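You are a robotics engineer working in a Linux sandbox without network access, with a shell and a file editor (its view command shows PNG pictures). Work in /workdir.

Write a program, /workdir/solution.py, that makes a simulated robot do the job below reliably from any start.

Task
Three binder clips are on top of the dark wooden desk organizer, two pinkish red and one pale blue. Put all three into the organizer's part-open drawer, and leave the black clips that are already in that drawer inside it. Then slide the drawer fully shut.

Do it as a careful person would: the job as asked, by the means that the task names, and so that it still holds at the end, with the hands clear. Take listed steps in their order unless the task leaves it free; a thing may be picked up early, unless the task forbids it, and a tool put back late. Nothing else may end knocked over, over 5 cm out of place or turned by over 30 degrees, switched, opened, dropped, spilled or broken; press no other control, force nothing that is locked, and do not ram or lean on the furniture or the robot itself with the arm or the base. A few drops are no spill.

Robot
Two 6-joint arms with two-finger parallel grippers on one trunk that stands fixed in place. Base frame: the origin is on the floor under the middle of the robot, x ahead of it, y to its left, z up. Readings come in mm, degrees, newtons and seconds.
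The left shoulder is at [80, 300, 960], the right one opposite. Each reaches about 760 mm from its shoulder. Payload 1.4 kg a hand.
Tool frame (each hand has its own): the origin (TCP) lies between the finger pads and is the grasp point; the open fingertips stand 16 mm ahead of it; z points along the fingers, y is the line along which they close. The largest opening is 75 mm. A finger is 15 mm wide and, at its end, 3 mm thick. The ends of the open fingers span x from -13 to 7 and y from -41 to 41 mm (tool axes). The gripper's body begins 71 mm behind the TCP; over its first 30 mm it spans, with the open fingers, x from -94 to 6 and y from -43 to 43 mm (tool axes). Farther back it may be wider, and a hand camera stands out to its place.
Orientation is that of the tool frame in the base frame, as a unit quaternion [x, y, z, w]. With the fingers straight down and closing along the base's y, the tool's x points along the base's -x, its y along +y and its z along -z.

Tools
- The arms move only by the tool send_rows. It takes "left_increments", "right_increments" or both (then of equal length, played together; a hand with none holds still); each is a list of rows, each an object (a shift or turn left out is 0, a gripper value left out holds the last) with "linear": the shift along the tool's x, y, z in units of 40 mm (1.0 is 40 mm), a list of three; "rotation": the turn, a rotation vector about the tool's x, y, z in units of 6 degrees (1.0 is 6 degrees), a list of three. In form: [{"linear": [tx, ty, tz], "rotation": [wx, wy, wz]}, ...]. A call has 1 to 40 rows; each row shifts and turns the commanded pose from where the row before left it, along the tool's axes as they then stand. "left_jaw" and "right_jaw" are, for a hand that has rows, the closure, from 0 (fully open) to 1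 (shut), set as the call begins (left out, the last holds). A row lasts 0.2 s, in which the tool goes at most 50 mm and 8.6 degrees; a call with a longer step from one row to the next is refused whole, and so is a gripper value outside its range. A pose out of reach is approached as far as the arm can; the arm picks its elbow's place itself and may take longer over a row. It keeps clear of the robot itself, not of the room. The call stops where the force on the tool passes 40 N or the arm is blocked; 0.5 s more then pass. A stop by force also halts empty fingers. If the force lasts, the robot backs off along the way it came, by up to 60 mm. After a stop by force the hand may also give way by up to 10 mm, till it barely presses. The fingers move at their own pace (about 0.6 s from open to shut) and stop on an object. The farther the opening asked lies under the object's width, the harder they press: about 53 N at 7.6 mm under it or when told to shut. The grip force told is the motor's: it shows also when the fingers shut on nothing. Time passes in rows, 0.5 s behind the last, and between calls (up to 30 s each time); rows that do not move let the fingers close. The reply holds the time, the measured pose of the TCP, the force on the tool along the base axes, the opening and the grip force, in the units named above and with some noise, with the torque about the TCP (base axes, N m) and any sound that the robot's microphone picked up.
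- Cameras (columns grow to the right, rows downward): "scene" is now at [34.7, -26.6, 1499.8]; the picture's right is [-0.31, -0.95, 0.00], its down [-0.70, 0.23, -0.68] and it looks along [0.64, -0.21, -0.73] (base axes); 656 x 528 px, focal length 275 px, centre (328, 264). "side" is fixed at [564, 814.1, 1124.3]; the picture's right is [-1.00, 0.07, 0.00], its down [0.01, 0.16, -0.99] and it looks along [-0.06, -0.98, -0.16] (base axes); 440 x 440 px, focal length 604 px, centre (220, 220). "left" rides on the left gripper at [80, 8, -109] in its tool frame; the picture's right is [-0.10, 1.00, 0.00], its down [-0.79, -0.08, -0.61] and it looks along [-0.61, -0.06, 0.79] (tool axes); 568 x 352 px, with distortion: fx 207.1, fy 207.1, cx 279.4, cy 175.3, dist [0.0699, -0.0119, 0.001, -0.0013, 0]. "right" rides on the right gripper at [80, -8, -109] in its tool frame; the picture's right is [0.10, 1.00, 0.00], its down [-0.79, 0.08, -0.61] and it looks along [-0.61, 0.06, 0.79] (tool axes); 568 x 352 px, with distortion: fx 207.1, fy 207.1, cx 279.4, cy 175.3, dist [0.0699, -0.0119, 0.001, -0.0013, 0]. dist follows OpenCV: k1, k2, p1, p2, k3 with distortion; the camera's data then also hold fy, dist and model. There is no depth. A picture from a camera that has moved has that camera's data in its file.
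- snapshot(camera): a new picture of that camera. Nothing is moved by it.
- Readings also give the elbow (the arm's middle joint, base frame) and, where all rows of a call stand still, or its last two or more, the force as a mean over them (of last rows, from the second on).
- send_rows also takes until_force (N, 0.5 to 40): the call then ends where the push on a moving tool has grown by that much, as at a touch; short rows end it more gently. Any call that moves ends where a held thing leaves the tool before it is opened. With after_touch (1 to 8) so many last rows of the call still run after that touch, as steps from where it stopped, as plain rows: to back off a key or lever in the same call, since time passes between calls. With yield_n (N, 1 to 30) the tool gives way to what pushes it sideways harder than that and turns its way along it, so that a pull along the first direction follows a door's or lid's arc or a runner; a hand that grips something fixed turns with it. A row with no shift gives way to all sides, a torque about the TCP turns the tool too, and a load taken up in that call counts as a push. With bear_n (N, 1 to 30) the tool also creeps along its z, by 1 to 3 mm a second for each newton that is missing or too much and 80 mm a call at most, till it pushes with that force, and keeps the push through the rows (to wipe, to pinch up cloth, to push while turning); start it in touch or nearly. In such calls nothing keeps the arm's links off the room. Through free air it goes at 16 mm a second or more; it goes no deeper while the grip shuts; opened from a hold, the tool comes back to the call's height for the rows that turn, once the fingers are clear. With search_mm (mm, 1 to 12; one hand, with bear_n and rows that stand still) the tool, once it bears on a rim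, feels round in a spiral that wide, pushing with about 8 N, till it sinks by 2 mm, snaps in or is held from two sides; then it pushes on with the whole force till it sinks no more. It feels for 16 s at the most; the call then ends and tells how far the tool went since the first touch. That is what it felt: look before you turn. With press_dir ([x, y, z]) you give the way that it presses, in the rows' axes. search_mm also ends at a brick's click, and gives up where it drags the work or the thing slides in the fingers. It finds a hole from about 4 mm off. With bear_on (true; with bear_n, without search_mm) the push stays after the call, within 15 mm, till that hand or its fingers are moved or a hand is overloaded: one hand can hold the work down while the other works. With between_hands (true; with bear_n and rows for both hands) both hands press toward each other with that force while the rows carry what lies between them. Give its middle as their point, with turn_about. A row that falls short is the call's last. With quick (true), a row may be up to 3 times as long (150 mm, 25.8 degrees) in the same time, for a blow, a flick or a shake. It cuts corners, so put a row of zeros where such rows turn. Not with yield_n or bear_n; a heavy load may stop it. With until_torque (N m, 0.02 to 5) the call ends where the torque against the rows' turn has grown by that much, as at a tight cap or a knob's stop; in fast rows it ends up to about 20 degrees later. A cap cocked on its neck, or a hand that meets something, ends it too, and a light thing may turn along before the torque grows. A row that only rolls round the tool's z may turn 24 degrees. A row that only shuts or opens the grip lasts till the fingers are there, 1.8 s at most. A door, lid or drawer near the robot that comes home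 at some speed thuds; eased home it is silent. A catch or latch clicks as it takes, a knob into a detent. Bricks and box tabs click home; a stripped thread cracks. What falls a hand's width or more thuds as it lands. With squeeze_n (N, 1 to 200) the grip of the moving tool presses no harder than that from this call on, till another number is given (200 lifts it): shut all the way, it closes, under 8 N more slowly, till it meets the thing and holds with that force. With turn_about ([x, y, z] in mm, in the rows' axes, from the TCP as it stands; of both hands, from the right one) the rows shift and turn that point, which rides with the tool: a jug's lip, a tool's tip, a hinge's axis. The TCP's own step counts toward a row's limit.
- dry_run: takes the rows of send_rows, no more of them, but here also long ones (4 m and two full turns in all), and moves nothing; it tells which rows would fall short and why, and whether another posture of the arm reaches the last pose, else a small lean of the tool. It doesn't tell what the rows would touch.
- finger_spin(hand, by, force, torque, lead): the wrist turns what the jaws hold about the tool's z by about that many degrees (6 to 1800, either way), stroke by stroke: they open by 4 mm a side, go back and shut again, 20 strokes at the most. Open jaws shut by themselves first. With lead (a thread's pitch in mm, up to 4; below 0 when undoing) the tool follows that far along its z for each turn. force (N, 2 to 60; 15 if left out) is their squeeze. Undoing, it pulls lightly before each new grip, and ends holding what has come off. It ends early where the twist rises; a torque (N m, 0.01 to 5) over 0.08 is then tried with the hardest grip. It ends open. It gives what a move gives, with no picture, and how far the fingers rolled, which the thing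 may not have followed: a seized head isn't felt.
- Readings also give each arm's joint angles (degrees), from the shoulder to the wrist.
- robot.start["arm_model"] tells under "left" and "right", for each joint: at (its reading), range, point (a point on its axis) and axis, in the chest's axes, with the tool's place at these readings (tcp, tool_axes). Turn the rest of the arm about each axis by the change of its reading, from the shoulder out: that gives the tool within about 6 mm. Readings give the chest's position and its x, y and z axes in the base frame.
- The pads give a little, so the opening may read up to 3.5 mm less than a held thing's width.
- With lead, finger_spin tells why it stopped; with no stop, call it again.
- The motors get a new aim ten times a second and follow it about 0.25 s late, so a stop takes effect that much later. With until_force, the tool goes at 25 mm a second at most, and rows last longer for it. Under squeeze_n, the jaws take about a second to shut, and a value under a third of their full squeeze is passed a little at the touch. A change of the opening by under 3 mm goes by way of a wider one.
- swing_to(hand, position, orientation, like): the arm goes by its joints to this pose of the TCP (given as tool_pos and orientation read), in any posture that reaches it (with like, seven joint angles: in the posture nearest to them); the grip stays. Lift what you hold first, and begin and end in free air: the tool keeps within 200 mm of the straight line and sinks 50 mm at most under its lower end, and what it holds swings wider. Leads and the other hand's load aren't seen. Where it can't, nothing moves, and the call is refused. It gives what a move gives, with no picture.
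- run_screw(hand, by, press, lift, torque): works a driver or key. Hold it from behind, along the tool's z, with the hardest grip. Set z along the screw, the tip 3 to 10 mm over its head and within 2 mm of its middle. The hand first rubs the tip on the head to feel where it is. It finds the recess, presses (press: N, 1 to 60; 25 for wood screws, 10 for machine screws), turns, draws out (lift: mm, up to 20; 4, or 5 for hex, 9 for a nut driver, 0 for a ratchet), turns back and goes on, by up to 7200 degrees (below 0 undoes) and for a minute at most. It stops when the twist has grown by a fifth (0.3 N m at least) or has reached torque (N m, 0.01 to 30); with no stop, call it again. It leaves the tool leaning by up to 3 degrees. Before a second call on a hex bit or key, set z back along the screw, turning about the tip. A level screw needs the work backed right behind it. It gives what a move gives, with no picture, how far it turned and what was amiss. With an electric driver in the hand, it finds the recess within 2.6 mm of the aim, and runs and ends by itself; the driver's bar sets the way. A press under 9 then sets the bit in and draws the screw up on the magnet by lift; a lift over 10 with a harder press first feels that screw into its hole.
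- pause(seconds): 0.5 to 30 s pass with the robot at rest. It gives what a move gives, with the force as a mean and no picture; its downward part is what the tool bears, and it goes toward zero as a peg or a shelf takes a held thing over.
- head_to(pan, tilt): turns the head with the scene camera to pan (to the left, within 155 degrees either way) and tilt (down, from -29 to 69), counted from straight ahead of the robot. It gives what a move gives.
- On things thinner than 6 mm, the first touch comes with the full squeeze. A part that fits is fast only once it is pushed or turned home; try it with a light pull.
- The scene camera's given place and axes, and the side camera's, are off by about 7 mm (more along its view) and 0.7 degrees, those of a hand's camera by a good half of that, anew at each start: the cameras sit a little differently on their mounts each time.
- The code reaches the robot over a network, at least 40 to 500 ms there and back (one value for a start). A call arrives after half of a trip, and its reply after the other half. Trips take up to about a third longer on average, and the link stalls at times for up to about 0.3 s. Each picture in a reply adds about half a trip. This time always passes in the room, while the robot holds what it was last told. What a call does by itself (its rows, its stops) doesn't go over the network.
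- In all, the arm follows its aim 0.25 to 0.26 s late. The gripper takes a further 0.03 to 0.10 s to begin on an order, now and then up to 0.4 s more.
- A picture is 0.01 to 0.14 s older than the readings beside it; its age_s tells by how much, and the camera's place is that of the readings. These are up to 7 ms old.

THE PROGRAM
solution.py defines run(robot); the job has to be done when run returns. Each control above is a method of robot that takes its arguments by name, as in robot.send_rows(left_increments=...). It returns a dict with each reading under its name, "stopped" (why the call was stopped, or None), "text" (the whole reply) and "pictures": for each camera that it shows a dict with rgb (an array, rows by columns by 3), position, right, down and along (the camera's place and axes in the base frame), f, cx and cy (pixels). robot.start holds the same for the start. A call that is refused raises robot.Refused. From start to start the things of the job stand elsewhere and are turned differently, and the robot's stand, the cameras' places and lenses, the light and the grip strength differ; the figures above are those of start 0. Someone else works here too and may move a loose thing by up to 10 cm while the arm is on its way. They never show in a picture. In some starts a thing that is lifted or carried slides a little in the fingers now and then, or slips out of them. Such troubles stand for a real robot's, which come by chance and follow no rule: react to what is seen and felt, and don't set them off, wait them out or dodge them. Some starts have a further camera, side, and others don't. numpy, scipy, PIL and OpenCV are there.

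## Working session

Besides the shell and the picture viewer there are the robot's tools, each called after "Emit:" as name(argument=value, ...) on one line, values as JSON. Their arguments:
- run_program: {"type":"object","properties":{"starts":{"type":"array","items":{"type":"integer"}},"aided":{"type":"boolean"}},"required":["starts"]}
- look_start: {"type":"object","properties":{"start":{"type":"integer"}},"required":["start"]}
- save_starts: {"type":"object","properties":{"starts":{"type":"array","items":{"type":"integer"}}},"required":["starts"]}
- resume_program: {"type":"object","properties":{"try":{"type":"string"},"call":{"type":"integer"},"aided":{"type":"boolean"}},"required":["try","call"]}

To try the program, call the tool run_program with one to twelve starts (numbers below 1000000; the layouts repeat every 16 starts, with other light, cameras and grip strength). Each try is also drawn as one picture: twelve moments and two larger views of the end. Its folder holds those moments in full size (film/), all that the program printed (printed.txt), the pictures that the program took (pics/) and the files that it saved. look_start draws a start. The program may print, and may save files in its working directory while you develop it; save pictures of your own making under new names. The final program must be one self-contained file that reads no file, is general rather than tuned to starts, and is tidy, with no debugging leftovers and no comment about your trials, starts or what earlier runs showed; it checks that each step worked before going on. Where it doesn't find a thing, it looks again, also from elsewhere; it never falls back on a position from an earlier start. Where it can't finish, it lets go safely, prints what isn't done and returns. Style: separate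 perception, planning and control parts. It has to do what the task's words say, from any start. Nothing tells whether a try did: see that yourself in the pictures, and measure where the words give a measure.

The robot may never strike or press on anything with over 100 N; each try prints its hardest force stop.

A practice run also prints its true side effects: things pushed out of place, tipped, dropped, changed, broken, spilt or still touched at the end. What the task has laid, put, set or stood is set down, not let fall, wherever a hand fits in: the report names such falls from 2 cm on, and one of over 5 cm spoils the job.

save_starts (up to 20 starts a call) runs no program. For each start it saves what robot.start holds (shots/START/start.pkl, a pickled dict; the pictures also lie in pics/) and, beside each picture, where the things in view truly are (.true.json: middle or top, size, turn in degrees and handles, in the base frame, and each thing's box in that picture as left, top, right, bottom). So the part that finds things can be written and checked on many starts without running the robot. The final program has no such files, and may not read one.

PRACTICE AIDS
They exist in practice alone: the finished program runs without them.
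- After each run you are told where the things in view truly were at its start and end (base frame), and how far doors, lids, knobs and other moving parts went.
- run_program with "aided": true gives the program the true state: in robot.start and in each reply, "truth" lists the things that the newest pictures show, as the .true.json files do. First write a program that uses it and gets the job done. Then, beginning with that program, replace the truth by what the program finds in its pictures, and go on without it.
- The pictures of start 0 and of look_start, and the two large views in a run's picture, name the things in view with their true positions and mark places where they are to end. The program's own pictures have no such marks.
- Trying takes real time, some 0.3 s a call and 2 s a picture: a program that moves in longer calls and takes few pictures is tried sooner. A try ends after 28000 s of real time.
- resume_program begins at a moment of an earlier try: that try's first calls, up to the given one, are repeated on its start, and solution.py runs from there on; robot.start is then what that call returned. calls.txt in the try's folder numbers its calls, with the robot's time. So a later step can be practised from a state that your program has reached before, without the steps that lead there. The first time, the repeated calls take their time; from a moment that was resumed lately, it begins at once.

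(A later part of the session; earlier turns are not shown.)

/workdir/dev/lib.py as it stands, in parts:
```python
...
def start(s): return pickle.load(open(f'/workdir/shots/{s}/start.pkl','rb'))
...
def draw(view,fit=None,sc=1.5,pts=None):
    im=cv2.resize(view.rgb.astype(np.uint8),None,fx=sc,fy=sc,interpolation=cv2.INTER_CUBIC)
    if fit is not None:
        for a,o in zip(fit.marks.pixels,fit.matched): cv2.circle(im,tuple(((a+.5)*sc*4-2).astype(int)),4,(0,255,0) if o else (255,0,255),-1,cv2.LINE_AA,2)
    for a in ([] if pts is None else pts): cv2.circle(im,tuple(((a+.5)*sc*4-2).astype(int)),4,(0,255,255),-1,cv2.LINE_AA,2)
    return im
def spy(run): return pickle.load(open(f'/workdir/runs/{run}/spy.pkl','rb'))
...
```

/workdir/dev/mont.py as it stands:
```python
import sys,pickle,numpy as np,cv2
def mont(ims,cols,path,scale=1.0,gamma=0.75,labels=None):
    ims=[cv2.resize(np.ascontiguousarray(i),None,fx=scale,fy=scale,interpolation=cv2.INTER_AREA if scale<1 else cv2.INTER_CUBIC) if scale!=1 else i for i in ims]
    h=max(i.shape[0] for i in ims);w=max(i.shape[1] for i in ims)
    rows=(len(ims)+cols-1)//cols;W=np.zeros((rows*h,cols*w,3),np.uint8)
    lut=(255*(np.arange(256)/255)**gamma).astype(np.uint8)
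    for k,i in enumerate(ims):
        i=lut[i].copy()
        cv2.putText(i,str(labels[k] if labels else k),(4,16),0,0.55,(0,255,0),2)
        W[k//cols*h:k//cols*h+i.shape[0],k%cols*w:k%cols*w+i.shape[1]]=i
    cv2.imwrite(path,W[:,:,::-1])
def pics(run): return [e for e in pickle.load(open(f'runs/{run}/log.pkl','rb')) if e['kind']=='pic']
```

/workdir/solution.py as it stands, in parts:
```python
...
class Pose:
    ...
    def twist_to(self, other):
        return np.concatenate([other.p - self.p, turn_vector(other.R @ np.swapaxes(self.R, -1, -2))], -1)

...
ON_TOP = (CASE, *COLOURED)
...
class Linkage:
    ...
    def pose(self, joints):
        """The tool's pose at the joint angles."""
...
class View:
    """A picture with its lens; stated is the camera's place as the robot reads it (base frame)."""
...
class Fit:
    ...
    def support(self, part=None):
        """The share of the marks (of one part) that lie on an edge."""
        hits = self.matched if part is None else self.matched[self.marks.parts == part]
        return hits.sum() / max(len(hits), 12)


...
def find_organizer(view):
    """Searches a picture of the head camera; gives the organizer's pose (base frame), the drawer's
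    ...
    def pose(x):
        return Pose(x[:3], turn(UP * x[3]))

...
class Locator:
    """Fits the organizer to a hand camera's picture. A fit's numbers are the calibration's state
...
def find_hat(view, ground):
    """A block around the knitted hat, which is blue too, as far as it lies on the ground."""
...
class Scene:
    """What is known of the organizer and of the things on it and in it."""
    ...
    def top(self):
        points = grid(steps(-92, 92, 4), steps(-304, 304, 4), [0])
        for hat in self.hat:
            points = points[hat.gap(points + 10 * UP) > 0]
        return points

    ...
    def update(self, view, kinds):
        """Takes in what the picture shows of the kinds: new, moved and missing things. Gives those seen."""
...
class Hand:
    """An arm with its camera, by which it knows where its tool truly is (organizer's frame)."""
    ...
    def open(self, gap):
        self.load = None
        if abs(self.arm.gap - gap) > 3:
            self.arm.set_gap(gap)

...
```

```bash
cd /workdir; for r in 020 022; do cat runs/${r}_start258/pics/000_left.json; echo; md5sum runs/${r}_start258/pics/000_left.png;  done; cut -c1-210 runs/022_start258/trace.txt | head -120
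```

```text
{"position": [169.6, 486.8, 1140.7], "right": [0.0943, 0.9955, 0.0094], "down": [0.7885, -0.0805, 0.6098], "along": [0.6079, -0.05, -0.7924], "f": 207.1, "cx": 279.4, "cy": 175.3, "fy": 207.1, "dist": [0.0699, -0.0119, 0.001, -0.0013, 0], "model": "radial", "age_s": 0.036}
6ec40635f10b95fad86e14e894936b01  runs/020_start258/pics/000_left.png
{"position": [169.6, 486.8, 1140.7], "right": [0.0943, 0.9955, 0.0094], "down": [0.7885, -0.0805, 0.6098], "along": [0.6079, -0.05, -0.7924], "f": 207.1, "cx": 279.4, "cy": 175.3, "fy": 207.1, "dist": [0.0699, -0.0119, 0.001, -0.0013, 0], "model": "radial", "age_s": 0.036}
eaa35c760e96eab768339fdfa0832aec  runs/022_start258/pics/000_left.png
     | gre[ -44 -103    0] y91 d5.2, red[ 35 258   0] y45 d5.5, red[ 21 125   0] y36 d6.7, blu[-43 194   0] y167 d5.4
scene [666.6  22.2 827.4] op 82 gre[ -44 -103    0] y91 d5.2, red[ 35 258   0] y45 d5.5, red[ 21 125   0] y36 d6.7, blu[-43 194   0] y167 d5.4 hat [(array([  21., -313.,    5.]), array([165., -47.,  80.]))]
   go 19 [-233.5 -149.2  149.7] h0 t20 err [ 1.5  0.8 -0.3] gap 74.8
V0 right [-222.5 -165.3  130.9] h-9 t16 sup 0.79/279 op 80.4 corr [ 11.  -16.1 -18.8] 
     | red[ 20 125   0] y40 d4.2, blu[-44 193   0] y5 d3.5, bla[ -70 -241  -74] y24 d2.8, bla[ -70 -120  -74] y130 d2.9, bla[ -95 -180  -74] y174 d3.2, bla[-95 -61 -74] y102 d3.4
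   go 18 [-147.4 -168.5   69.4] h59 t15 err [ 2.6  1.5 -0.6] gap 74.8
V1 right [-147.1 -166.6   70. ] h59 t16 sup 0.48/178 op 80.4 corr [0.2 1.9 0.6] 
     | bla[ -93 -179  -74] y172 d2.6, bla[-90 -59 -74] y90 d2.7, bla[ -69 -119  -74] y133 d2.9, bla[ -70 -241  -74] y24 d2.8
   go 21 [-370.5 -436.7  170.3] h-23 t5 err [-0.2  0.5  1. ] gap 74.8
   go 18 [-169.9  169.8  160.3] h0 t20 err [ 0.1 -0.2  0.3] gap 75.1
V2 left [-162.9  164.5  150.4] h3 t22 sup 0.60/225 op 80.4 corr [ 7.  -5.3 -9.8] 
     | red[ 22 124   0] y43 d2.7
SCENE gre[ -44 -103    0] y91 d5.2, red[ 35 258   0] y45 d5.5, red[ 22 124   0] y43 d2.7, blu[-44 193   0] y5 d3.5, bla[ -70 -241  -74] y24 d2.8, bla[ -69 -119  -74] y133 d2.9, bla[ -93 -179  -74] y172 d2.6, bl
PLAN left blu[-44 193   0] y5 d3.5 (1, 19.0, 32, 10, 0.8) [-52.  192.7  38.5] h5 t35 0.8 -> [-121.  -100.5  -32. ] h-3 t40 3.6 10s
  open 50 -> 50.1 [-162.4  164.5  150.8] h3 t22
   go 12 [-49.3 193.1 101.6] h5 t36 err [2.7 0.5 3.2] gap 50.1
V3 left [-49.  189.1 100.2] h5 t35 sup 0.72/76 op 80.4 corr [ 0.3 -4.  -1.4] 
     | red[ 36 258   0] y45 d1.9, red[ 23 124   0] y43 d2.0, blu[-43 192   0] y-4 d2.7
  open 50 -> 50.1 [-49.  189.1 100.2] h5 t35
   go 8 [-51.8 191.4  59.2] h1 t35 err [-0.4 -0.3 -1.7] gap 50.1
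V4 left [-50. 191.  58.] h1 t35 sup 0.76/149 op 80.4 corr [ 1.7 -0.4 -1.2] 
  close_in shift [0.7 0.3 0.2]
   go 7 [-50.4 191.9  39.3] h1 t35 err [ 0.2 -0.1  0.6] gap 50.1
  GRIP gap 17.1 [-50.1 191.4  39.6] h1 t35
  setting [-120.5 -100.5  -31.1] h-3 t40 clear 7.1 fall 3.0
   go 31 [-131.6  -99.8   44.7] h-3 t40 err [0.2 0.1 0.9] gap 17.1
V5 left [-129.4 -100.5   41.8] h-2 t40 sup 0.82/246 op 80.9 corr [ 2.2 -0.7 -2.9] load [-1.1 -0.3 -0.4]
     | red[ 23 124   0] y43 d2.0, bla[ -72 -120  -74] y131 d2.1, bla[ -71 -239  -74] y34 d2.2, bla[-90 -59 -74] y90 d2.7, bla[ -93 -179  -74] y172 d2.6
  setting [-130.1  -51.2  -30.6] h-3 t30 clear 6.8 fall 3.0
   go 13 [-131.1  -52.3    0.3] h-3 t30 err [-0.9 -1.1  0.9] gap 17.1
V6 left [-130.7  -51.4    0.5] h-3 t30 sup 0.86/355 op 81.1 corr [0.4 0.9 0.2] 
   go 8 [-129.5  -51.8  -29.4] h-3 t30 err [ 0.6 -0.5  1.2] gap 17.1
  open 29 -> 29.3 [-129.6  -51.3  -29.1] h-3 t30
   go 12 [-129.6  -50.9   60.5] h-3 t30 err [ 0.1  0.4 -0.4] gap 29.3
V7 left [-129.8  -51.8   60.4] h-3 t30 sup 0.78/291 op 80.9 corr [-0.3 -0.9 -0.2] 
     | red[ 23 124   0] y43 d2.0, red[ 36 258   0] y45 d1.9
SCENE gre[ -44 -103    0] y91 d5.2, red[ 36 258   0] y45 d1.9, red[ 23 124   0] y43 d2.0, bla[ -71 -239  -74] y34 d2.2, bla[ -72 -120  -74] y131 d2.1, bla[ -93 -179  -74] y172 d2.6, bla[-90 -59 -74] y90 d2.7, b
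PLAN left red[ 23 124   0] y43 d2.0 (0, 16.0, 34, 10, 0.8) [ 15.8 130.6  37.3] h-42 t55 2.2 -> [-118.9 -107.6  -30.7] h-3 t45 4.5 5s
  open 69 -> 69.3 [-130.2  -52.2   59.8] h-3 t30
   go 19 [ 15.5 130.6  78.3] h-42 t55 err [-0.4  0.1 -3.9] gap 69.3
V8 left [ 15.9 131.6  76.3] h-42 t55 sup 0.40/52 op 80.9 corr [ 0.4  0.9 -2.1] 
     | red[ 22 126   0] y38 d1.5
  open 69 -> 69.3 [ 15.9 131.6  76.3] h-42 t55
   go 6 [ 13.9 133.6  56.8] h-42 t55 err [-0.5  0.6 -2.9] gap 69.3
V9 left [ 13.8 133.6  57. ] h-42 t55 sup 0.68/60 op 80.9 corr [-0.1  0.   0.2] 
  close_in shift [ 0.4 -0.1  0. ]
   go 7 [ 14.1 130.7  39.8] h-42 t55 err [-0.7 -2.2  2.5] gap 69.3
   go 3 [ 15.4 133.6  34.6] h-42 t55 err [ 0.7  0.7 -2.7] gap 69.3
   go 3 [ 14.  132.   34.7] h-42 t55 err [-0.7 -1.  -2.6] gap 69.3
  GRIP gap 15.7 [ 13.6 132.9  33.8] h-42 t55
  setting [-116.3 -107.6  -34. ] h-3 t45 clear 6.5 fall 3.0
   go 27 [-140.  -106.7   43.8] h-3 t45 err [-1.3 -0.3  2.8] gap 15.7
V10 left [-140.4 -107.4   43.8] h-3 t45 sup 0.80/276 op 81.0 corr [-0.3 -0.7  0. ] load [-0.5  0.5 -0.6]
     | bla[ -73 -120  -74] y131 d2.1, bla[ -72 -239  -74] y34 d2.2
  setting [-116.9 -107.9  -34. ] h-3 t45 clear 6.3 fall 3.0
   go 9 [-131.5 -104.6   -8.5] h-3 t45 err [-1.1  2.6 -4.5] gap 15.7
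V11 left [-133.3 -104.    -7. ] h-2 t45 sup 0.56/336 op 80.8 corr [-1.8  0.6  1.5] 
   go 8 [-117.9 -107.3  -35.5] h-3 t45 err [-1.1  0.6 -1.5] gap 15.7
  open 28 -> 27.9 [-118.4 -108.3  -36.7] h-3 t45
   go 13 [-132.2 -106.2   49.6] h-3 t45 err [-0.3  1.3 -3.8] gap 27.9
V12 left [-130.4 -104.2   47.9] h-3 t45 sup 0.79/217 op 81.3 corr [ 1.8  2.  -1.6] 
     | 
SCENE gre[ -44 -103    0] y91 d5.2, red[ 36 258   0] y45 d1.9, bla[ -72 -239  -74] y34 d2.2, bla[ -73 -120  -74] y131 d2.1, bla[ -94 -179  -74] y172 d2.6, bla[-91 -59 -74] y90 d2.7, blu[-125  -52  -74] y-4 d3.0
PLAN left red[ 36 258   0] y45 d1.9 (1, 19.0, 30, 5, 0.0) [ 30.  254.5  29.3] h35 t53 2.3 -> [-72.   26.9  33.9] h24 t60 8.5 10s
  open 50 -> 49.7 [-130.6 -103.    44.3] h-3 t45
   go 24 [ 31.9 255.3  76.4] h34 t53 err [1.9 0.8 2.1] gap 49.7
V13 left [ 32.5 254.5  76.1] h34 t53 sup 0.95/66 op 81.3 corr [ 0.6 -0.8 -0.3] 
     | red[ 37 258   0] y44 d1.7
  open 50 -> 49.7 [ 32.5 254.5  76.1] h34 t53
   go 7 [ 29.1 253.9  46.7] h35 t52 err [-1.9 -0.4 -5.1] gap 49.7
V14 left [ 29.3 253.6  46.5] h35 t52 sup 0.94/80 op 81.3 corr [ 0.3 -0.3 -0.2] 
  close_in shift [ 1.6  0.2 -0. ]
   go 7 [ 31.5 254.9  27.4] h35 t52 err [-1.1  0.4 -1.9] gap 49.7
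  GRIP gap 17.5 [ 31.8 254.7  26.3] h35 t52
  setting [-72.   26.9  30.9] h24 t60 clear 14.0 fall 3.0
   go 24 [-73.3  27.7 100.9] h24 t59 err [-1.3  0.8 -4.9] gap 17.5
V15 left [-73.8  27.5 101.2] h24 t60 sup 0.88/57 op 81.3 corr [-0.5 -0.2  0.3] load [-3.1 -0.   2.3]
     | 
  setting [-75.2  25.5  29.5] h24 t60 clear 14.0 fall 3.0
   go 9 [-76.   25.7  61.8] h24 t60 err [-0.8  0.2  2.3] gap 17.5
V16 left [-75.9  27.   62.6] h24 t60 sup 0.69/145 op 81.3 corr [0.1 1.3 0.8] 
   go 8 [-76.4  26.2  28. ] h24 t60 err [-1.2  0.7 -1.5] gap 17.5
  open 30 -> 29.5 [-76.   27.6  27.1] h24 t60
   go 11 [-76.2  29.6 112.2] h25 t60 err [-0.2  2.  -4.9] gap 29.5
V17 left [-76.1  28.8 111.5] h25 t60 sup 0.87/55 op 81.3 corr [ 0.1 -0.8 -0.7] 
     | 
SCENE gre[ -44 -103    0] y91 d5.2, bla[ -72 -239  -74] y34 d2.2, bla[ -73 -120  -74] y131 d2.1, bla[ -94 -179  -74] y172 d2.6, bla[-91 -59 -74] y90 d2.7, blu[-125  -52  -74] y-4 d3.0, red[-115 -107  -74] y86 d
PLAN right red[-64  32   0] y24 d3.0 (1, 19.0, 30, 5, 0.0) [-70.   29.7  29.9] h19 t48 0.9 -> [-121.1 -227.3  -35.9] h3 t35 2.3 11s
   go 25 [-368.9  385.6  183.9] h28 t11 err [-0.7  0.3  1.6] gap 29.5
  open 50 -> 50.1 [-371.9 -436.1  170.7] h-23 t6
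   go 27 [-68.9  30.1  91.7] h19 t48 err [1.  0.4 1.7] gap 50.1
V18 right [-67.7  29.4  86.3] h20 t48 sup 0.81/139 op 81.3 corr [ 1.2 -0.7 -5.3] 
     | red[-67  34   0] y26 d1.6
  open 50 -> 50.1 [-67.7  29.4  86.3] h20 t48
   go 8 [-74.8  31.1  45.2] h21 t47 err [-1.5 -0.2 -7.2] gap 50.1
V19 right [-73.4  30.2  45.2] h21 t47 sup 0.77/211 op 81.3 corr [ 1.4 -0.9  0. ] 
  close_in shift [ 2.3 -0.6 -0.3]
   go 6 [-70.8  30.4  32. ] h21 t47 err [ 0.1 -0.3  2.4] gap 50.1
  GRIP gap 17.4 [-70.4  30.4  32. ] h21 t48
  setting [-120.2 -227.2  -33.7] h3 t35 clear 8.4 fall 3.0
   go 31 [-132.1 -226.9   40.7] h3 t35 err [-0.6  0.9 -0.6] gap 17.4
V20 right [-130.5 -220.6   38.5] h4 t35 sup 0.73/212 op 81.3 corr [ 1.6  6.3 -2.2] load [ 4.1 -0.   3.4]
     | bla[ -72 -242  -74] y26 d2.1, bla[ -72 -120  -74] y131 d2.2, bla[-91 -59 -74] y90 d2.7, bla[ -94 -179  -74] y172 d2.6
  setting [-119.4 -220.2  -31.7] h3 t40 clear 9.5 fall 3.0
   go 9 [-124.8 -220.7   -2.5] h3 t40 err [-0.8 -0.4 -0.8] gap 17.4
V21 right [-122.9 -221.1   -3. ] h3 t39 sup 0.68/294 op 81.5 corr [ 1.8 -0.3 -0.6] 
   go 8 [-120.1 -220.9  -32.6] h3 t40 err [-0.7 -0.7 -0.9] gap 17.4
  open 29 -> 29.4 [-121.1 -220.8  -33. ] h3 t40
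   go 12 [-135.7 -221.1   52.7] h3 t39 err [-1.1  0.4 -4.3] gap 29.4
V22 right [-136.5 -221.    50.9] h3 t40 sup 0.77/209 op 81.3 corr [-0.8  0.1 -1.8] 
     | 
   go 18 [-150.5 -170.5   69.7] h60 t15 err [-0.5 -0.5 -0.3] gap 29.4
V23 right [-151.  -171.7   71.8] h61 t15 sup 0.49/163 op 80.9 corr [-0.5 -1.2  2.1] 
     | red[-119 -220  -74] y3 d2.7, red[-111 -107  -74] y88 d3.1, blu[-124  -52  -74] y-4 d3.0, bla[ -93 -179  -74] y173 d2.6, bla[ -71 -120  -74] y131 d2.2, bla[-101  -57  -74] y144 d3.3, bla[ -71 -242  -74] y
   go 26 [-134.4 -150.3   59. ] h-50 t15 err [ 0.2  1.5 -1. ] gap 29.4
V24 right [-135.8 -151.7   61.3] h-50 t15 sup 0.56/186 op 80.8 corr [-1.4 -1.4  2.3] 
     | red[-111 -108  -74] y85 d2.2, red[-117 -221  -74] y2 d2.7, bla[ -92 -180  -74] y-6 d2.6, bla[ -71 -120  -74] y131 d2.2, bla[-91 -59 -74] y94 d3.0, bla[ -71 -242  -74] y26 d2.1
STOWED gre[ -44 -103    0] y91 d5.2, bla[ -71 -242  -74] y26 d2.1, bla[ -71 -120  -74] y131 d2.2, bla[ -92 -180  -74] y-6 d2.6, bla[-91 -59 -74] y94 d3.0, blu[-124  -52  -74] y-4 d3.0, red[-111 -108  -74] y85 d
  open 0 -> 0.2 [-136.1 -151.8   62.5] h-50 t15
   go 19 [-214.6 -178.   -52.5] h0 t60 err [-1.9 -0.  -2.4] gap 0.2
```

View /workdir/runs/020_start258/film/07_234s.png

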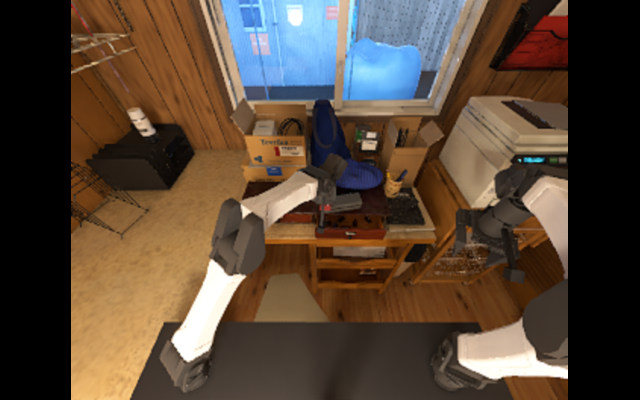

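```bash
cd /workdir; cp /tmp/final_020.py solution.py; cat > dev/offline.py <<'E'
import sys; sys.path.insert(0,'/workdir/dev')
from lib import *
from PIL import Image
def pic(f):
    j=json.load(open(f[:-4]+'.json'));j['rgb']=np.array(Image.open(f).convert('RGB'));return j
class Fake:
    def __init__(s,st,side): s.robot=s;s.start=st;s.side=side;s.gap=75;s.next=None
    def snapshot(s,camera): return dict(pictures={camera:s.next})
LAST={}
_fit=Locator.fit
def _f(s,*a,**k): LAST['fit']=_fit(s,*a,**k);LAST['loc']=s;return LAST['fit']
Locator.fit=_f
def hd(P): z=P.R[:,2];return '%s h%.0f t%.0f'%(P.p,np.degrees(np.arctan2(z[1],z[0])),np.degrees(np.arccos(-z[2])))
def begin(run,st):
    v=View(pic(glob.glob(f'/workdir/runs/{run}/pics/007_scene.png')[0]));o,op,sup=find_organizer(v);sc=Scene(o,op);sc.hat=find_hat(v,sc.top());sc.update(v,ON_TOP)
    return sc,{s:Hand(Fake(st,s),sc) for s in ('left','right')}
def look(H,run,n,side,gap):
    h=H[side];a=h.arm;a.next=pic(f'/workdir/runs/{run}/pics/{n:03d}_{side}.png');a.gap=gap
    a.read=View(a.next).stated@h.stated;p0=h.pose;v=h.look();f=LAST['fit']
    print(n,side,hd(h.pose),'sup %.2f/%d op %.1f'%(f.support(),len(f.marks),h.scene.opening),'corr',h.pose.p-p0.p,p0.twist_to(h.pose)[3:],flush=True);return v,f
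if __name__=='__main__':
    run='020_start258';sc,H=begin(run,spy('022_start258')[0][2]);ims=[]
    for n,side,gap in [(10,'right',75),(13,'right',75)]+[(n,'left',g) for n,g in ((17,75),(22,50),(25,50),(32,17),(35,17),(41,29),(47,69),(49,69),(56,16),(59,16),(65,28),(70,69),(73,69),(79,16),(81,16),(87,28))]:
        v,f=look(H,run,n,side,gap)
        if n>=65: ims.append(draw(v,f,1.4))
    cv2.imwrite('/workdir/v/a.png',np.vstack([np.hstack(ims[k:k+2]) for k in (0,2,4)])[...,::-1])
E
python3 dev/offline.py
```

```text
10 right [-218.31 -164.94  129.78] h-7 t17 sup 0.77/284 op 80.7 corr [ 13.7  -16.25 -20.48] [-1.88  4.09 -2.18]
13 right [-148.52 -167.13   73.07] h56 t16 sup 0.46/180 op 80.6 corr [-1.28  1.46  2.26] [ 0.12 -0.92  0.24]
17 left [-160.15  162.96  147.27] h4 t22 sup 0.60/212 op 80.7 corr [  8.9   -5.93 -12.61] [ 0.63 -1.82  2.63]
22 left [-50.15 191.14 101.2 ] h5 t35 sup 0.72/76 op 80.7 corr [ 0.58 -2.77 -0.83] [-0.31  0.2  -0.32]
25 left [-50.02 192.58  56.97] h1 t35 sup 0.74/150 op 80.7 corr [ 1.62 -0.39 -0.77] [ 0.13  0.19 -0.13]
32 left [-131.05  -99.11   41.68] h-2 t40 sup 0.79/254 op 80.9 corr [ 2.69 -0.09 -1.39] [ 0.71  0.02 -0.21]
35 left [-131.08  -92.36   -4.69] h-2 t34 sup 0.77/368 op 80.9 corr [-0.52 -0.61  0.48] [ 0.12  0.26 -0.24]
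41 left [-149.62  -89.4    55.13] h-4 t35 sup 0.87/298 op 81.2 corr [ 0.78  2.46 -0.52] [-0.02 -0.06 -0.03]
47 left [ 14.16 132.72  78.15] h-42 t55 sup 0.44/54 op 81.2 corr [ 0.69  0.86 -1.86] [-0.09  0.07  0.08]
49 left [ 15.87 131.51  63.6 ] h-41 t55 sup 0.72/54 op 81.2 corr [ 0.34 -0.05  0.38] [ 0.17 -0.03  0.  ]
56 left [-129.65 -136.79   49.94] h-3 t50 sup 0.78/199 op 81.7 corr [-0.44 -1.69  0.36] [ 0.22 -0.01  0.04]
59 left [-127.41 -135.74   -0.01] h-2 t45 sup 0.60/297 op 81.3 corr [-1.67 -0.3   0.73] [0.3  0.   0.06]
65 left [-173.35 -131.44   54.02] h-3 t45 sup 0.87/297 op 81.8 corr [ 1.39  2.07 -0.68] [ 0.05  0.14 -0.07]
70 left [ 28.34 272.62  82.64] h-35 t58 sup 0.52/44 op 81.8 corr [-0.89  6.56 -0.82] [ 0.03 -0.3   0.13]
73 left [ 26.4  270.42  57.96] h-40 t60 sup 0.49/51 op 81.8 corr [ 0.14 -1.56  0.04] [-0.02  0.06 -0.01]
79 left [-110.22  -49.31   82.1 ] h-3 t41 sup 0.59/121 op 81.8 corr [1.43 1.67 2.16] [ 0.01 -0.26 -0.01]
81 left [-89.92 -67.22  80.66] h-7 t48 sup 0.44/94 op 81.8 corr [0.9  0.26 3.68] [-0.02 -0.12 -0.03]
87 left [-129.95  -52.3    58.37] h-3 t35 sup 0.79/285 op 81.4 corr [-0.29 -0.34 -2.61] [0.06 0.02 0.04]
```

View /workdir/v/a.png

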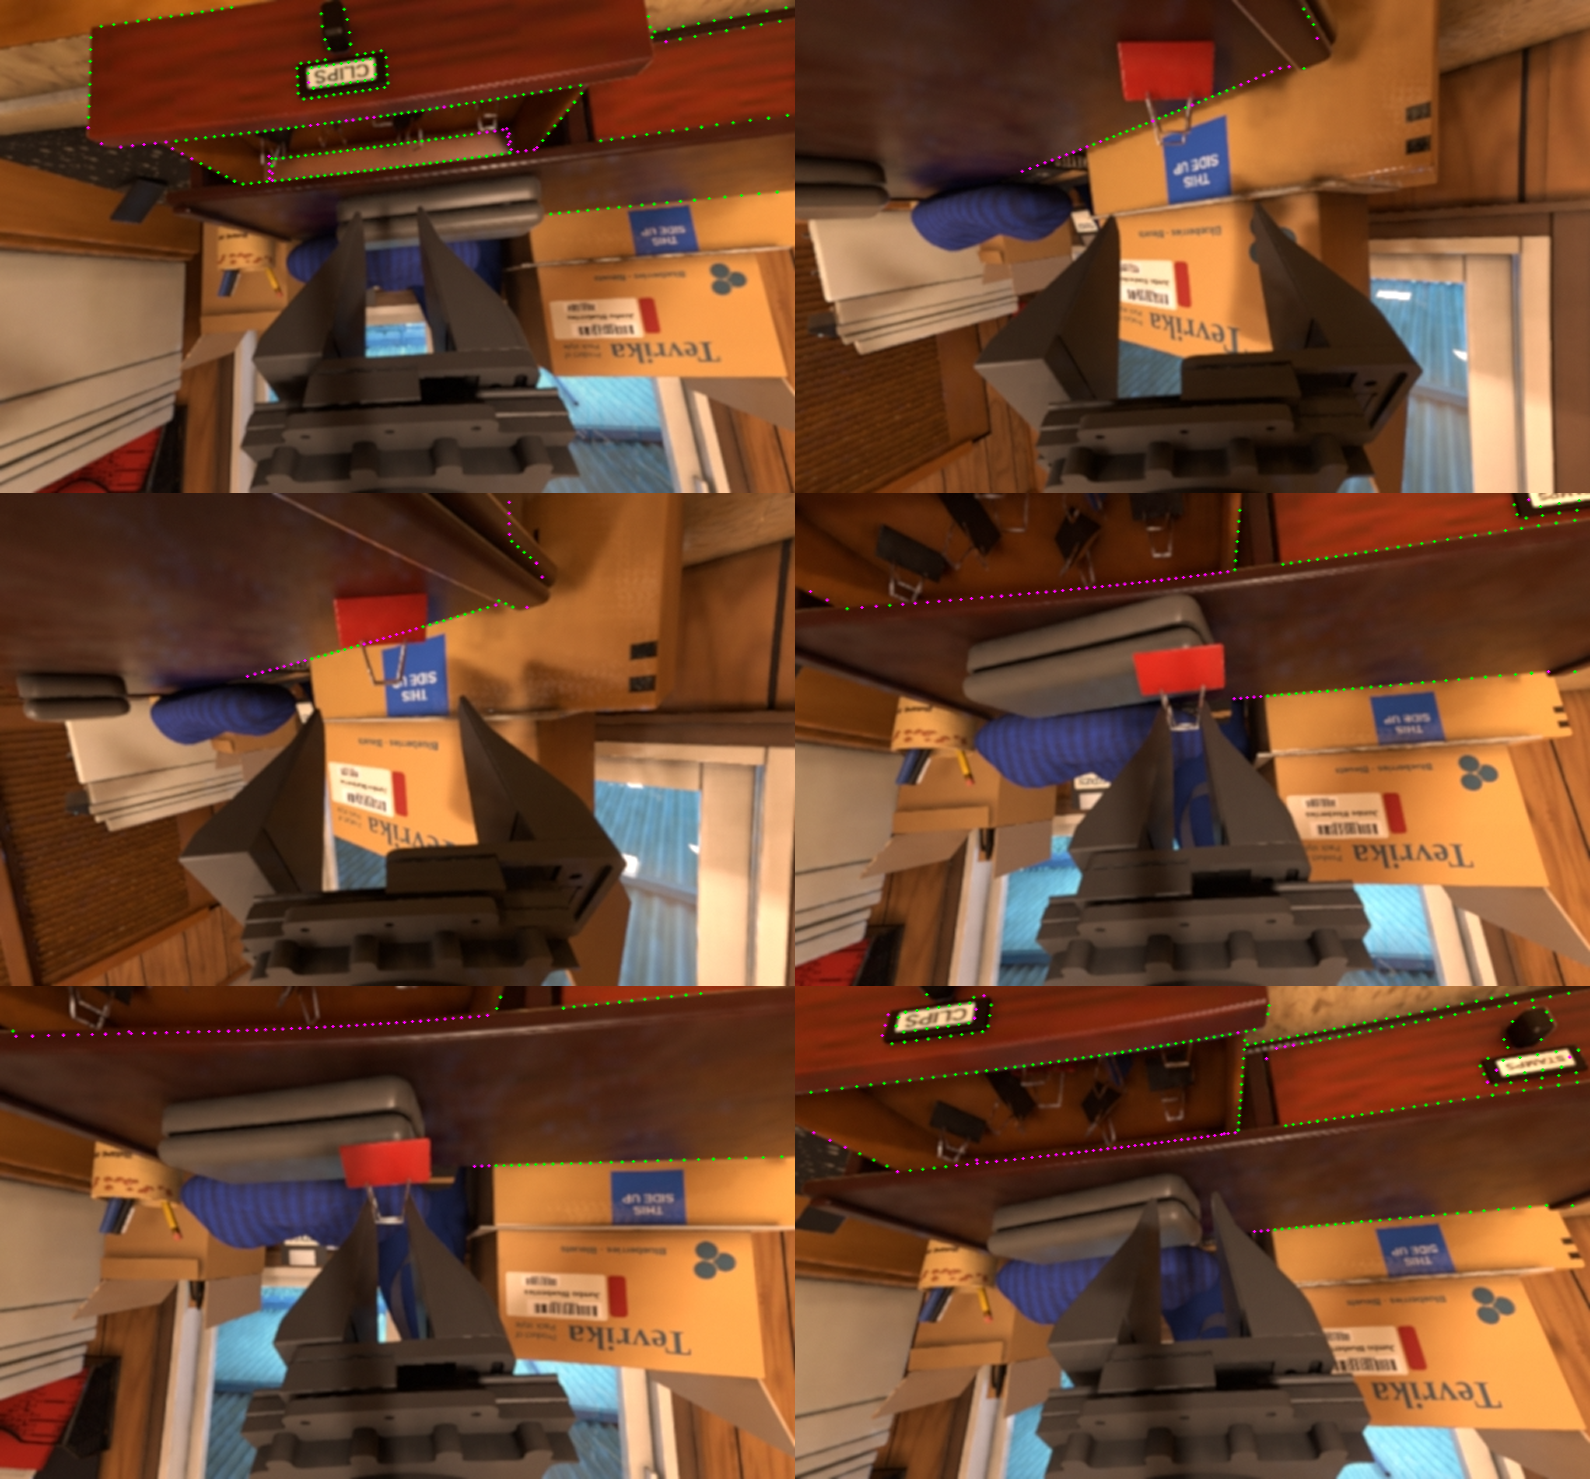

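```bash
cd /workdir; cat > solution.py <<'E'
def run(robot):
    print(robot.start["text"])
    print(robot.start["stopped"])
E
```

```text
(no output)
```

Emit:
resume_program(try="020_start258", call=59)

```text
start 258: the program ran to its end; ended at 233 s after 0 calls; force stops 0; side effects: binder clip is still touched; picture: runs/023_start258/film.png
truly, at the start (base frame, mm): binder clip middle [698.0, 284.0, 858.0], turned -138.0 degrees; clip drawer top [568.0, -121.0, 766.0], turned -92.0 degrees; binder clip middle [618.0, 220.0, 858.0], turned 175.0 degrees; binder clip middle [681.0, 151.0, 858.0], turned 37.0 degrees; clip drawer middle [539.0, -120.0, 782.0], slid to 80.0 (shut 0.0, open 110.0); binder clip middle [579.0, -211.0, 784.0], turned 30.0 degrees; binder clip middle [560.0, -151.0, 784.0], turned -10.0 degrees; staple remover middle [641.0, -407.0, 800.0], turned -160.0 degrees; binder clip middle [582.0, -91.0, 784.0], turned -50.0 degrees; composition book middle [665.0, -375.0, 770.0], turned -91.0 degrees; spiral notebook middle [660.0, -392.0, 756.0], turned -88.0 degrees; glasses case lid middle [607.0, -77.0, 870.0], turned to -0.0 degrees (shut 0.0, open 100.0); glasses case middle [607.0, -77.0, 850.0], turned -88.0 degrees; binder clip middle [563.0, -31.0, 784.0], turned -90.0 degrees; pen middle [731.0, -358.0, 849.0], turned -107.0 degrees; pencil middle [736.0, -325.0, 853.0], turned -83.0 degrees
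truly, at the end (base frame, mm): binder clip middle [549.0, -19.0, 900.0], turned -92.0 degrees; clip drawer top [568.0, -121.0, 766.0], turned -91.0 degrees; binder clip middle [540.0, -65.0, 784.0], turned 176.0 degrees; binder clip middle [534.0, -106.0, 784.0], turned 86.0 degrees; clip drawer middle [539.0, -120.0, 782.0], slid to 80.0 (shut 0.0, open 110.0); glasses case lid middle [600.0, -86.0, 870.0], turned to -0.0 degrees (shut 0.0, open 100.0); glasses case middle [600.0, -86.0, 850.0], turned -78.0 degrees; binder clip middle [563.0, -31.0, 784.0], turned -90.0 degrees; binder clip middle [582.0, -91.0, 784.0], turned -50.0 degrees; desk organizer middle [655.0, 27.0, 798.0], turned -91.0 degrees; binder clip middle [560.0, -151.0, 784.0], turned -10.0 degrees; binder clip middle [579.0, -211.0, 784.0], turned 30.0 degrees; stamp drawer middle [627.0, 178.0, 782.0], slid to 0.0 (shut 0.0, open 110.0); knitted hat middle [762.0, -152.0, 876.0]; diskette box middle [812.0, -135.0, 794.0], turned -90.0 degrees; writing board middle [748.0, -186.0, 674.0], slid to 0.0 (shut 0.0, open 300.0)
truly, parts that move: clip drawer slides from 0 (shut) to 110 (open) mm: 80 at the start, 80 to 80 on the way, 80 at the end; glasses case lid turns from 0 (shut) to 100 (open) degrees: -0 at the start, -0 to -0 on the way, -0 at the end; stamp drawer slides from 0 (shut) to 110 (open) mm: 0 at the start, 0 to 0 on the way, 0 at the end; berry box wall-side flap turns from -88 (shut) to 175 (open) degrees: 22 at the start, 22 to 22 on the way, 22 at the end; writing board slides from 0 (shut) to 300 (open) mm: 0 at the start, 0 to 0 on the way, 0 at the end; berry box rear flap turns from -88 (shut) to 175 (open) degrees: -0 at the start, -0 to -0 on the way, -0 at the end
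time_s: 233.1
left_tool_pos: [546.2, -18.3, 918.6]
left_orientation: [0.042, 0.942, -0.022, 0.331]
left_force: [-2.5, 2.1, 3.9]
left_moment: [0.17, -0.02, 0.01]
left_finger_gap: 15.9
left_grasp_force: 24.6
left_joint angles: [36.6, 50.9, 0.0, 50.7, 43.6, 108.4, 25.6]
left_elbow: [241.3, 167.9, 1126.9]
right_tool_pos: [277.9, -400.8, 1011.0]
right_orientation: [0.177, 0.98, -0.016, 0.085]
right_force: [0.9, -1.0, 0.0]
right_moment: [-0.01, 0.01, 0.02]
right_finger_gap: 74.8
right_grasp_force: 0.0
right_joint angles: [-24.5, -6.2, 0.0, 102.5, 73.8, 89.4, -4.0]
right_elbow: [53.2, -298.1, 1219.6]
left joints allow a turn about the tool's z of: [150.0, -90.0]
chest position: [-0.1, -0.1, 959.9]
chest axes: [[1.0, 0.0, 0.0001], [0.0, 1.0, 0.0], [-0.0001, 0.0, 1.0]]
head pan, tilt: [0.0, 48.0]
None
```

Emit:
resume_program(try="020_start258", call=58)

```text
start 258: the program ran to its end; ended at 224 s after 0 calls; force stops 0; side effects: binder clip is still touched; picture: runs/024_start258/film.png
truly, at the start (base frame, mm): binder clip middle [698.0, 284.0, 858.0], turned -138.0 degrees; clip drawer top [568.0, -121.0, 766.0], turned -92.0 degrees; binder clip middle [618.0, 220.0, 858.0], turned 175.0 degrees; binder clip middle [681.0, 151.0, 858.0], turned 37.0 degrees; clip drawer middle [539.0, -120.0, 782.0], slid to 80.0 (shut 0.0, open 110.0); binder clip middle [579.0, -211.0, 784.0], turned 30.0 degrees; binder clip middle [560.0, -151.0, 784.0], turned -10.0 degrees; staple remover middle [641.0, -407.0, 800.0], turned -160.0 degrees; binder clip middle [582.0, -91.0, 784.0], turned -50.0 degrees; composition book middle [665.0, -375.0, 770.0], turned -91.0 degrees; spiral notebook middle [660.0, -392.0, 756.0], turned -88.0 degrees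; glasses case lid middle [607.0, -77.0, 870.0], turned to -0.0 degrees (shut 0.0, open 100.0); glasses case middle [607.0, -77.0, 850.0], turned -88.0 degrees; binder clip middle [563.0, -31.0, 784.0], turned -90.0 degrees; pen middle [731.0, -358.0, 849.0], turned -107.0 degrees; pencil middle [736.0, -325.0, 853.0], turned -83.0 degrees
truly, at the end (base frame, mm): binder clip middle [699.0, 284.0, 858.0], turned -130.0 degrees; clip drawer top [568.0, -121.0, 766.0], turned -92.0 degrees; binder clip middle [540.0, -65.0, 784.0], turned 176.0 degrees; binder clip middle [534.0, -106.0, 784.0], turned 86.0 degrees; clip drawer middle [539.0, -120.0, 782.0], slid to 80.0 (shut 0.0, open 110.0); stamp drawer middle [627.0, 178.0, 782.0], slid to 0.0 (shut 0.0, open 110.0); old modem middle [900.0, 255.0, 974.0], turned -86.0 degrees; plastic document sleeve middle [905.0, 195.0, 901.0], turned -87.0 degrees; shipping carton middle [915.0, 218.0, 825.0], turned -90.0 degrees; berry box middle [900.0, 190.0, 978.0], turned -91.0 degrees; desk organizer middle [655.0, 27.0, 798.0], turned -92.0 degrees; tied cable bundle middle [899.0, 134.0, 989.0], turned -38.0 degrees; berry box wall-side flap middle [902.0, 332.0, 1093.0], turned to 22.0 degrees (shut -88.0, open 175.0); binder clip middle [563.0, -31.0, 784.0], turned -90.0 degrees; glasses case lid middle [607.0, -77.0, 870.0], turned to -0.0 degrees (shut 0.0, open 100.0); glasses case middle [607.0, -77.0, 850.0], turned -88.0 degrees
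truly, parts that move: clip drawer slides from 0 (shut) to 110 (open) mm: 80 at the start, 80 to 80 on the way, 80 at the end; glasses case lid turns from 0 (shut) to 100 (open) degrees: -0 at the start, -0 to -0 on the way, -0 at the end; stamp drawer slides from 0 (shut) to 110 (open) mm: 0 at the start, 0 to 0 on the way, 0 at the end; berry box wall-side flap turns from -88 (shut) to 175 (open) degrees: 22 at the start, 22 to 22 on the way, 22 at the end; writing board slides from 0 (shut) to 300 (open) mm: 0 at the start, 0 to 0 on the way, 0 at the end; berry box rear flap turns from -88 (shut) to 175 (open) degrees: -0 at the start, -0 to -0 on the way, -0 at the end
time_s: 223.9
left_tool_pos: [693.1, 292.7, 877.6]
left_orientation: [0.321, 0.805, -0.177, 0.466]
left_force: [-2.6, -1.1, -0.5]
left_mean force: [-1.46, -0.44, -0.09]
left_moment: [0.03, -0.03, 0.04]
left_finger_gap: 15.9
left_grasp_force: 24.6
left_joint angles: [-7.8, 58.8, 0.0, 55.8, 17.8, 48.3, -32.1]
left_elbow: [308.3, 333.6, 1097.5]
right_tool_pos: [277.6, -400.8, 1011.0]
right_orientation: [0.177, 0.98, -0.016, 0.085]
right_force: [0.1, 0.4, 0.4]
right_mean force: [0.3, -0.05, -0.13]
right_moment: [-0.03, 0.01, 0.04]
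right_finger_gap: 74.8
right_grasp_force: 0.0
right_joint angles: [-24.5, -6.2, 0.0, 102.5, 73.8, 89.4, -4.0]
right_elbow: [51.1, -296.2, 1221.7]
left joints allow a turn about the tool's z of: [80.0, -150.0]
chest position: [-0.0, -0.1, 959.9]
chest axes: [[1.0, 0.0, 0.0], [0.0, 1.0, 0.0], [0.0, 0.0, 1.0]]
head pan, tilt: [0.0, 48.0]
None
```

Emit:
resume_program(try="020_start258", call=61)

```text
start 258: the program ran to its end; ended at 244 s after 0 calls; force stops 0; side effects: binder clip is still touched; picture: runs/025_start258/film.png
truly, at the start (base frame, mm): binder clip middle [698.0, 284.0, 858.0], turned -138.0 degrees; clip drawer top [568.0, -121.0, 766.0], turned -92.0 degrees; binder clip middle [618.0, 220.0, 858.0], turned 175.0 degrees; binder clip middle [681.0, 151.0, 858.0], turned 37.0 degrees; clip drawer middle [539.0, -120.0, 782.0], slid to 80.0 (shut 0.0, open 110.0); binder clip middle [579.0, -211.0, 784.0], turned 30.0 degrees; binder clip middle [560.0, -151.0, 784.0], turned -10.0 degrees; staple remover middle [641.0, -407.0, 800.0], turned -160.0 degrees; binder clip middle [582.0, -91.0, 784.0], turned -50.0 degrees; composition book middle [665.0, -375.0, 770.0], turned -91.0 degrees; spiral notebook middle [660.0, -392.0, 756.0], turned -88.0 degrees; glasses case lid middle [607.0, -77.0, 870.0], turned to -0.0 degrees (shut 0.0, open 100.0); glasses case middle [607.0, -77.0, 850.0], turned -88.0 degrees; binder clip middle [563.0, -31.0, 784.0], turned -90.0 degrees; pen middle [731.0, -358.0, 849.0], turned -107.0 degrees; pencil middle [736.0, -325.0, 853.0], turned -83.0 degrees
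truly, at the end (base frame, mm): binder clip middle [571.0, -39.0, 900.0], turned -93.0 degrees; clip drawer top [568.0, -121.0, 766.0], turned -91.0 degrees; binder clip middle [540.0, -65.0, 784.0], turned 176.0 degrees; binder clip middle [534.0, -106.0, 784.0], turned 86.0 degrees; clip drawer middle [539.0, -120.0, 782.0], slid to 80.0 (shut 0.0, open 110.0); glasses case lid middle [618.0, -106.0, 870.0], turned to -0.0 degrees (shut 0.0, open 100.0); glasses case middle [619.0, -106.0, 850.0], turned -81.0 degrees; binder clip middle [563.0, -31.0, 784.0], turned -90.0 degrees; binder clip middle [582.0, -91.0, 784.0], turned -50.0 degrees; desk organizer middle [655.0, 27.0, 798.0], turned -91.0 degrees; binder clip middle [560.0, -151.0, 784.0], turned -10.0 degrees; binder clip middle [579.0, -211.0, 784.0], turned 30.0 degrees; knitted hat middle [762.0, -152.0, 876.0]; stamp drawer middle [627.0, 178.0, 782.0], slid to 0.0 (shut 0.0, open 110.0); diskette box middle [812.0, -135.0, 794.0], turned -90.0 degrees; writing board middle [748.0, -186.0, 674.0], slid to 0.0 (shut 0.0, open 300.0)
truly, parts that move: clip drawer slides from 0 (shut) to 110 (open) mm: 80 at the start, 80 to 80 on the way, 80 at the end; glasses case lid turns from 0 (shut) to 100 (open) degrees: -0 at the start, -0 to -0 on the way, -0 at the end; stamp drawer slides from 0 (shut) to 110 (open) mm: 0 at the start, 0 to 0 on the way, 0 at the end; writing board slides from 0 (shut) to 300 (open) mm: 0 at the start, 0 to 0 on the way, 0 at the end
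time_s: 244.3
left_tool_pos: [565.3, -36.4, 914.7]
left_orientation: [0.029, 0.921, -0.054, 0.385]
left_force: [-2.1, 1.2, 13.2]
left_moment: [0.17, -0.05, 0.04]
left_finger_gap: 15.9
left_grasp_force: 24.8
left_joint angles: [37.1, 50.3, 0.0, 56.3, 31.0, 109.1, 26.0]
left_elbow: [239.3, 167.9, 1128.9]
right_tool_pos: [277.8, -400.8, 1011.0]
right_orientation: [0.177, 0.98, -0.016, 0.085]
right_force: [0.8, -1.0, 0.0]
right_moment: [-0.01, 0.01, 0.02]
right_finger_gap: 74.8
right_grasp_force: 0.0
right_joint angles: [-24.5, -6.2, 0.0, 102.5, 73.8, 89.4, -4.0]
right_elbow: [53.2, -298.1, 1219.6]
left joints allow a turn about the tool's z of: [150.0, -90.0]
chest position: [-0.2, -0.0, 959.9]
chest axes: [[1.0, 0.0, 0.0003], [0.0, 1.0, -0.0001], [-0.0003, 0.0001, 1.0]]
head pan, tilt: [0.0, 48.0]
None
```

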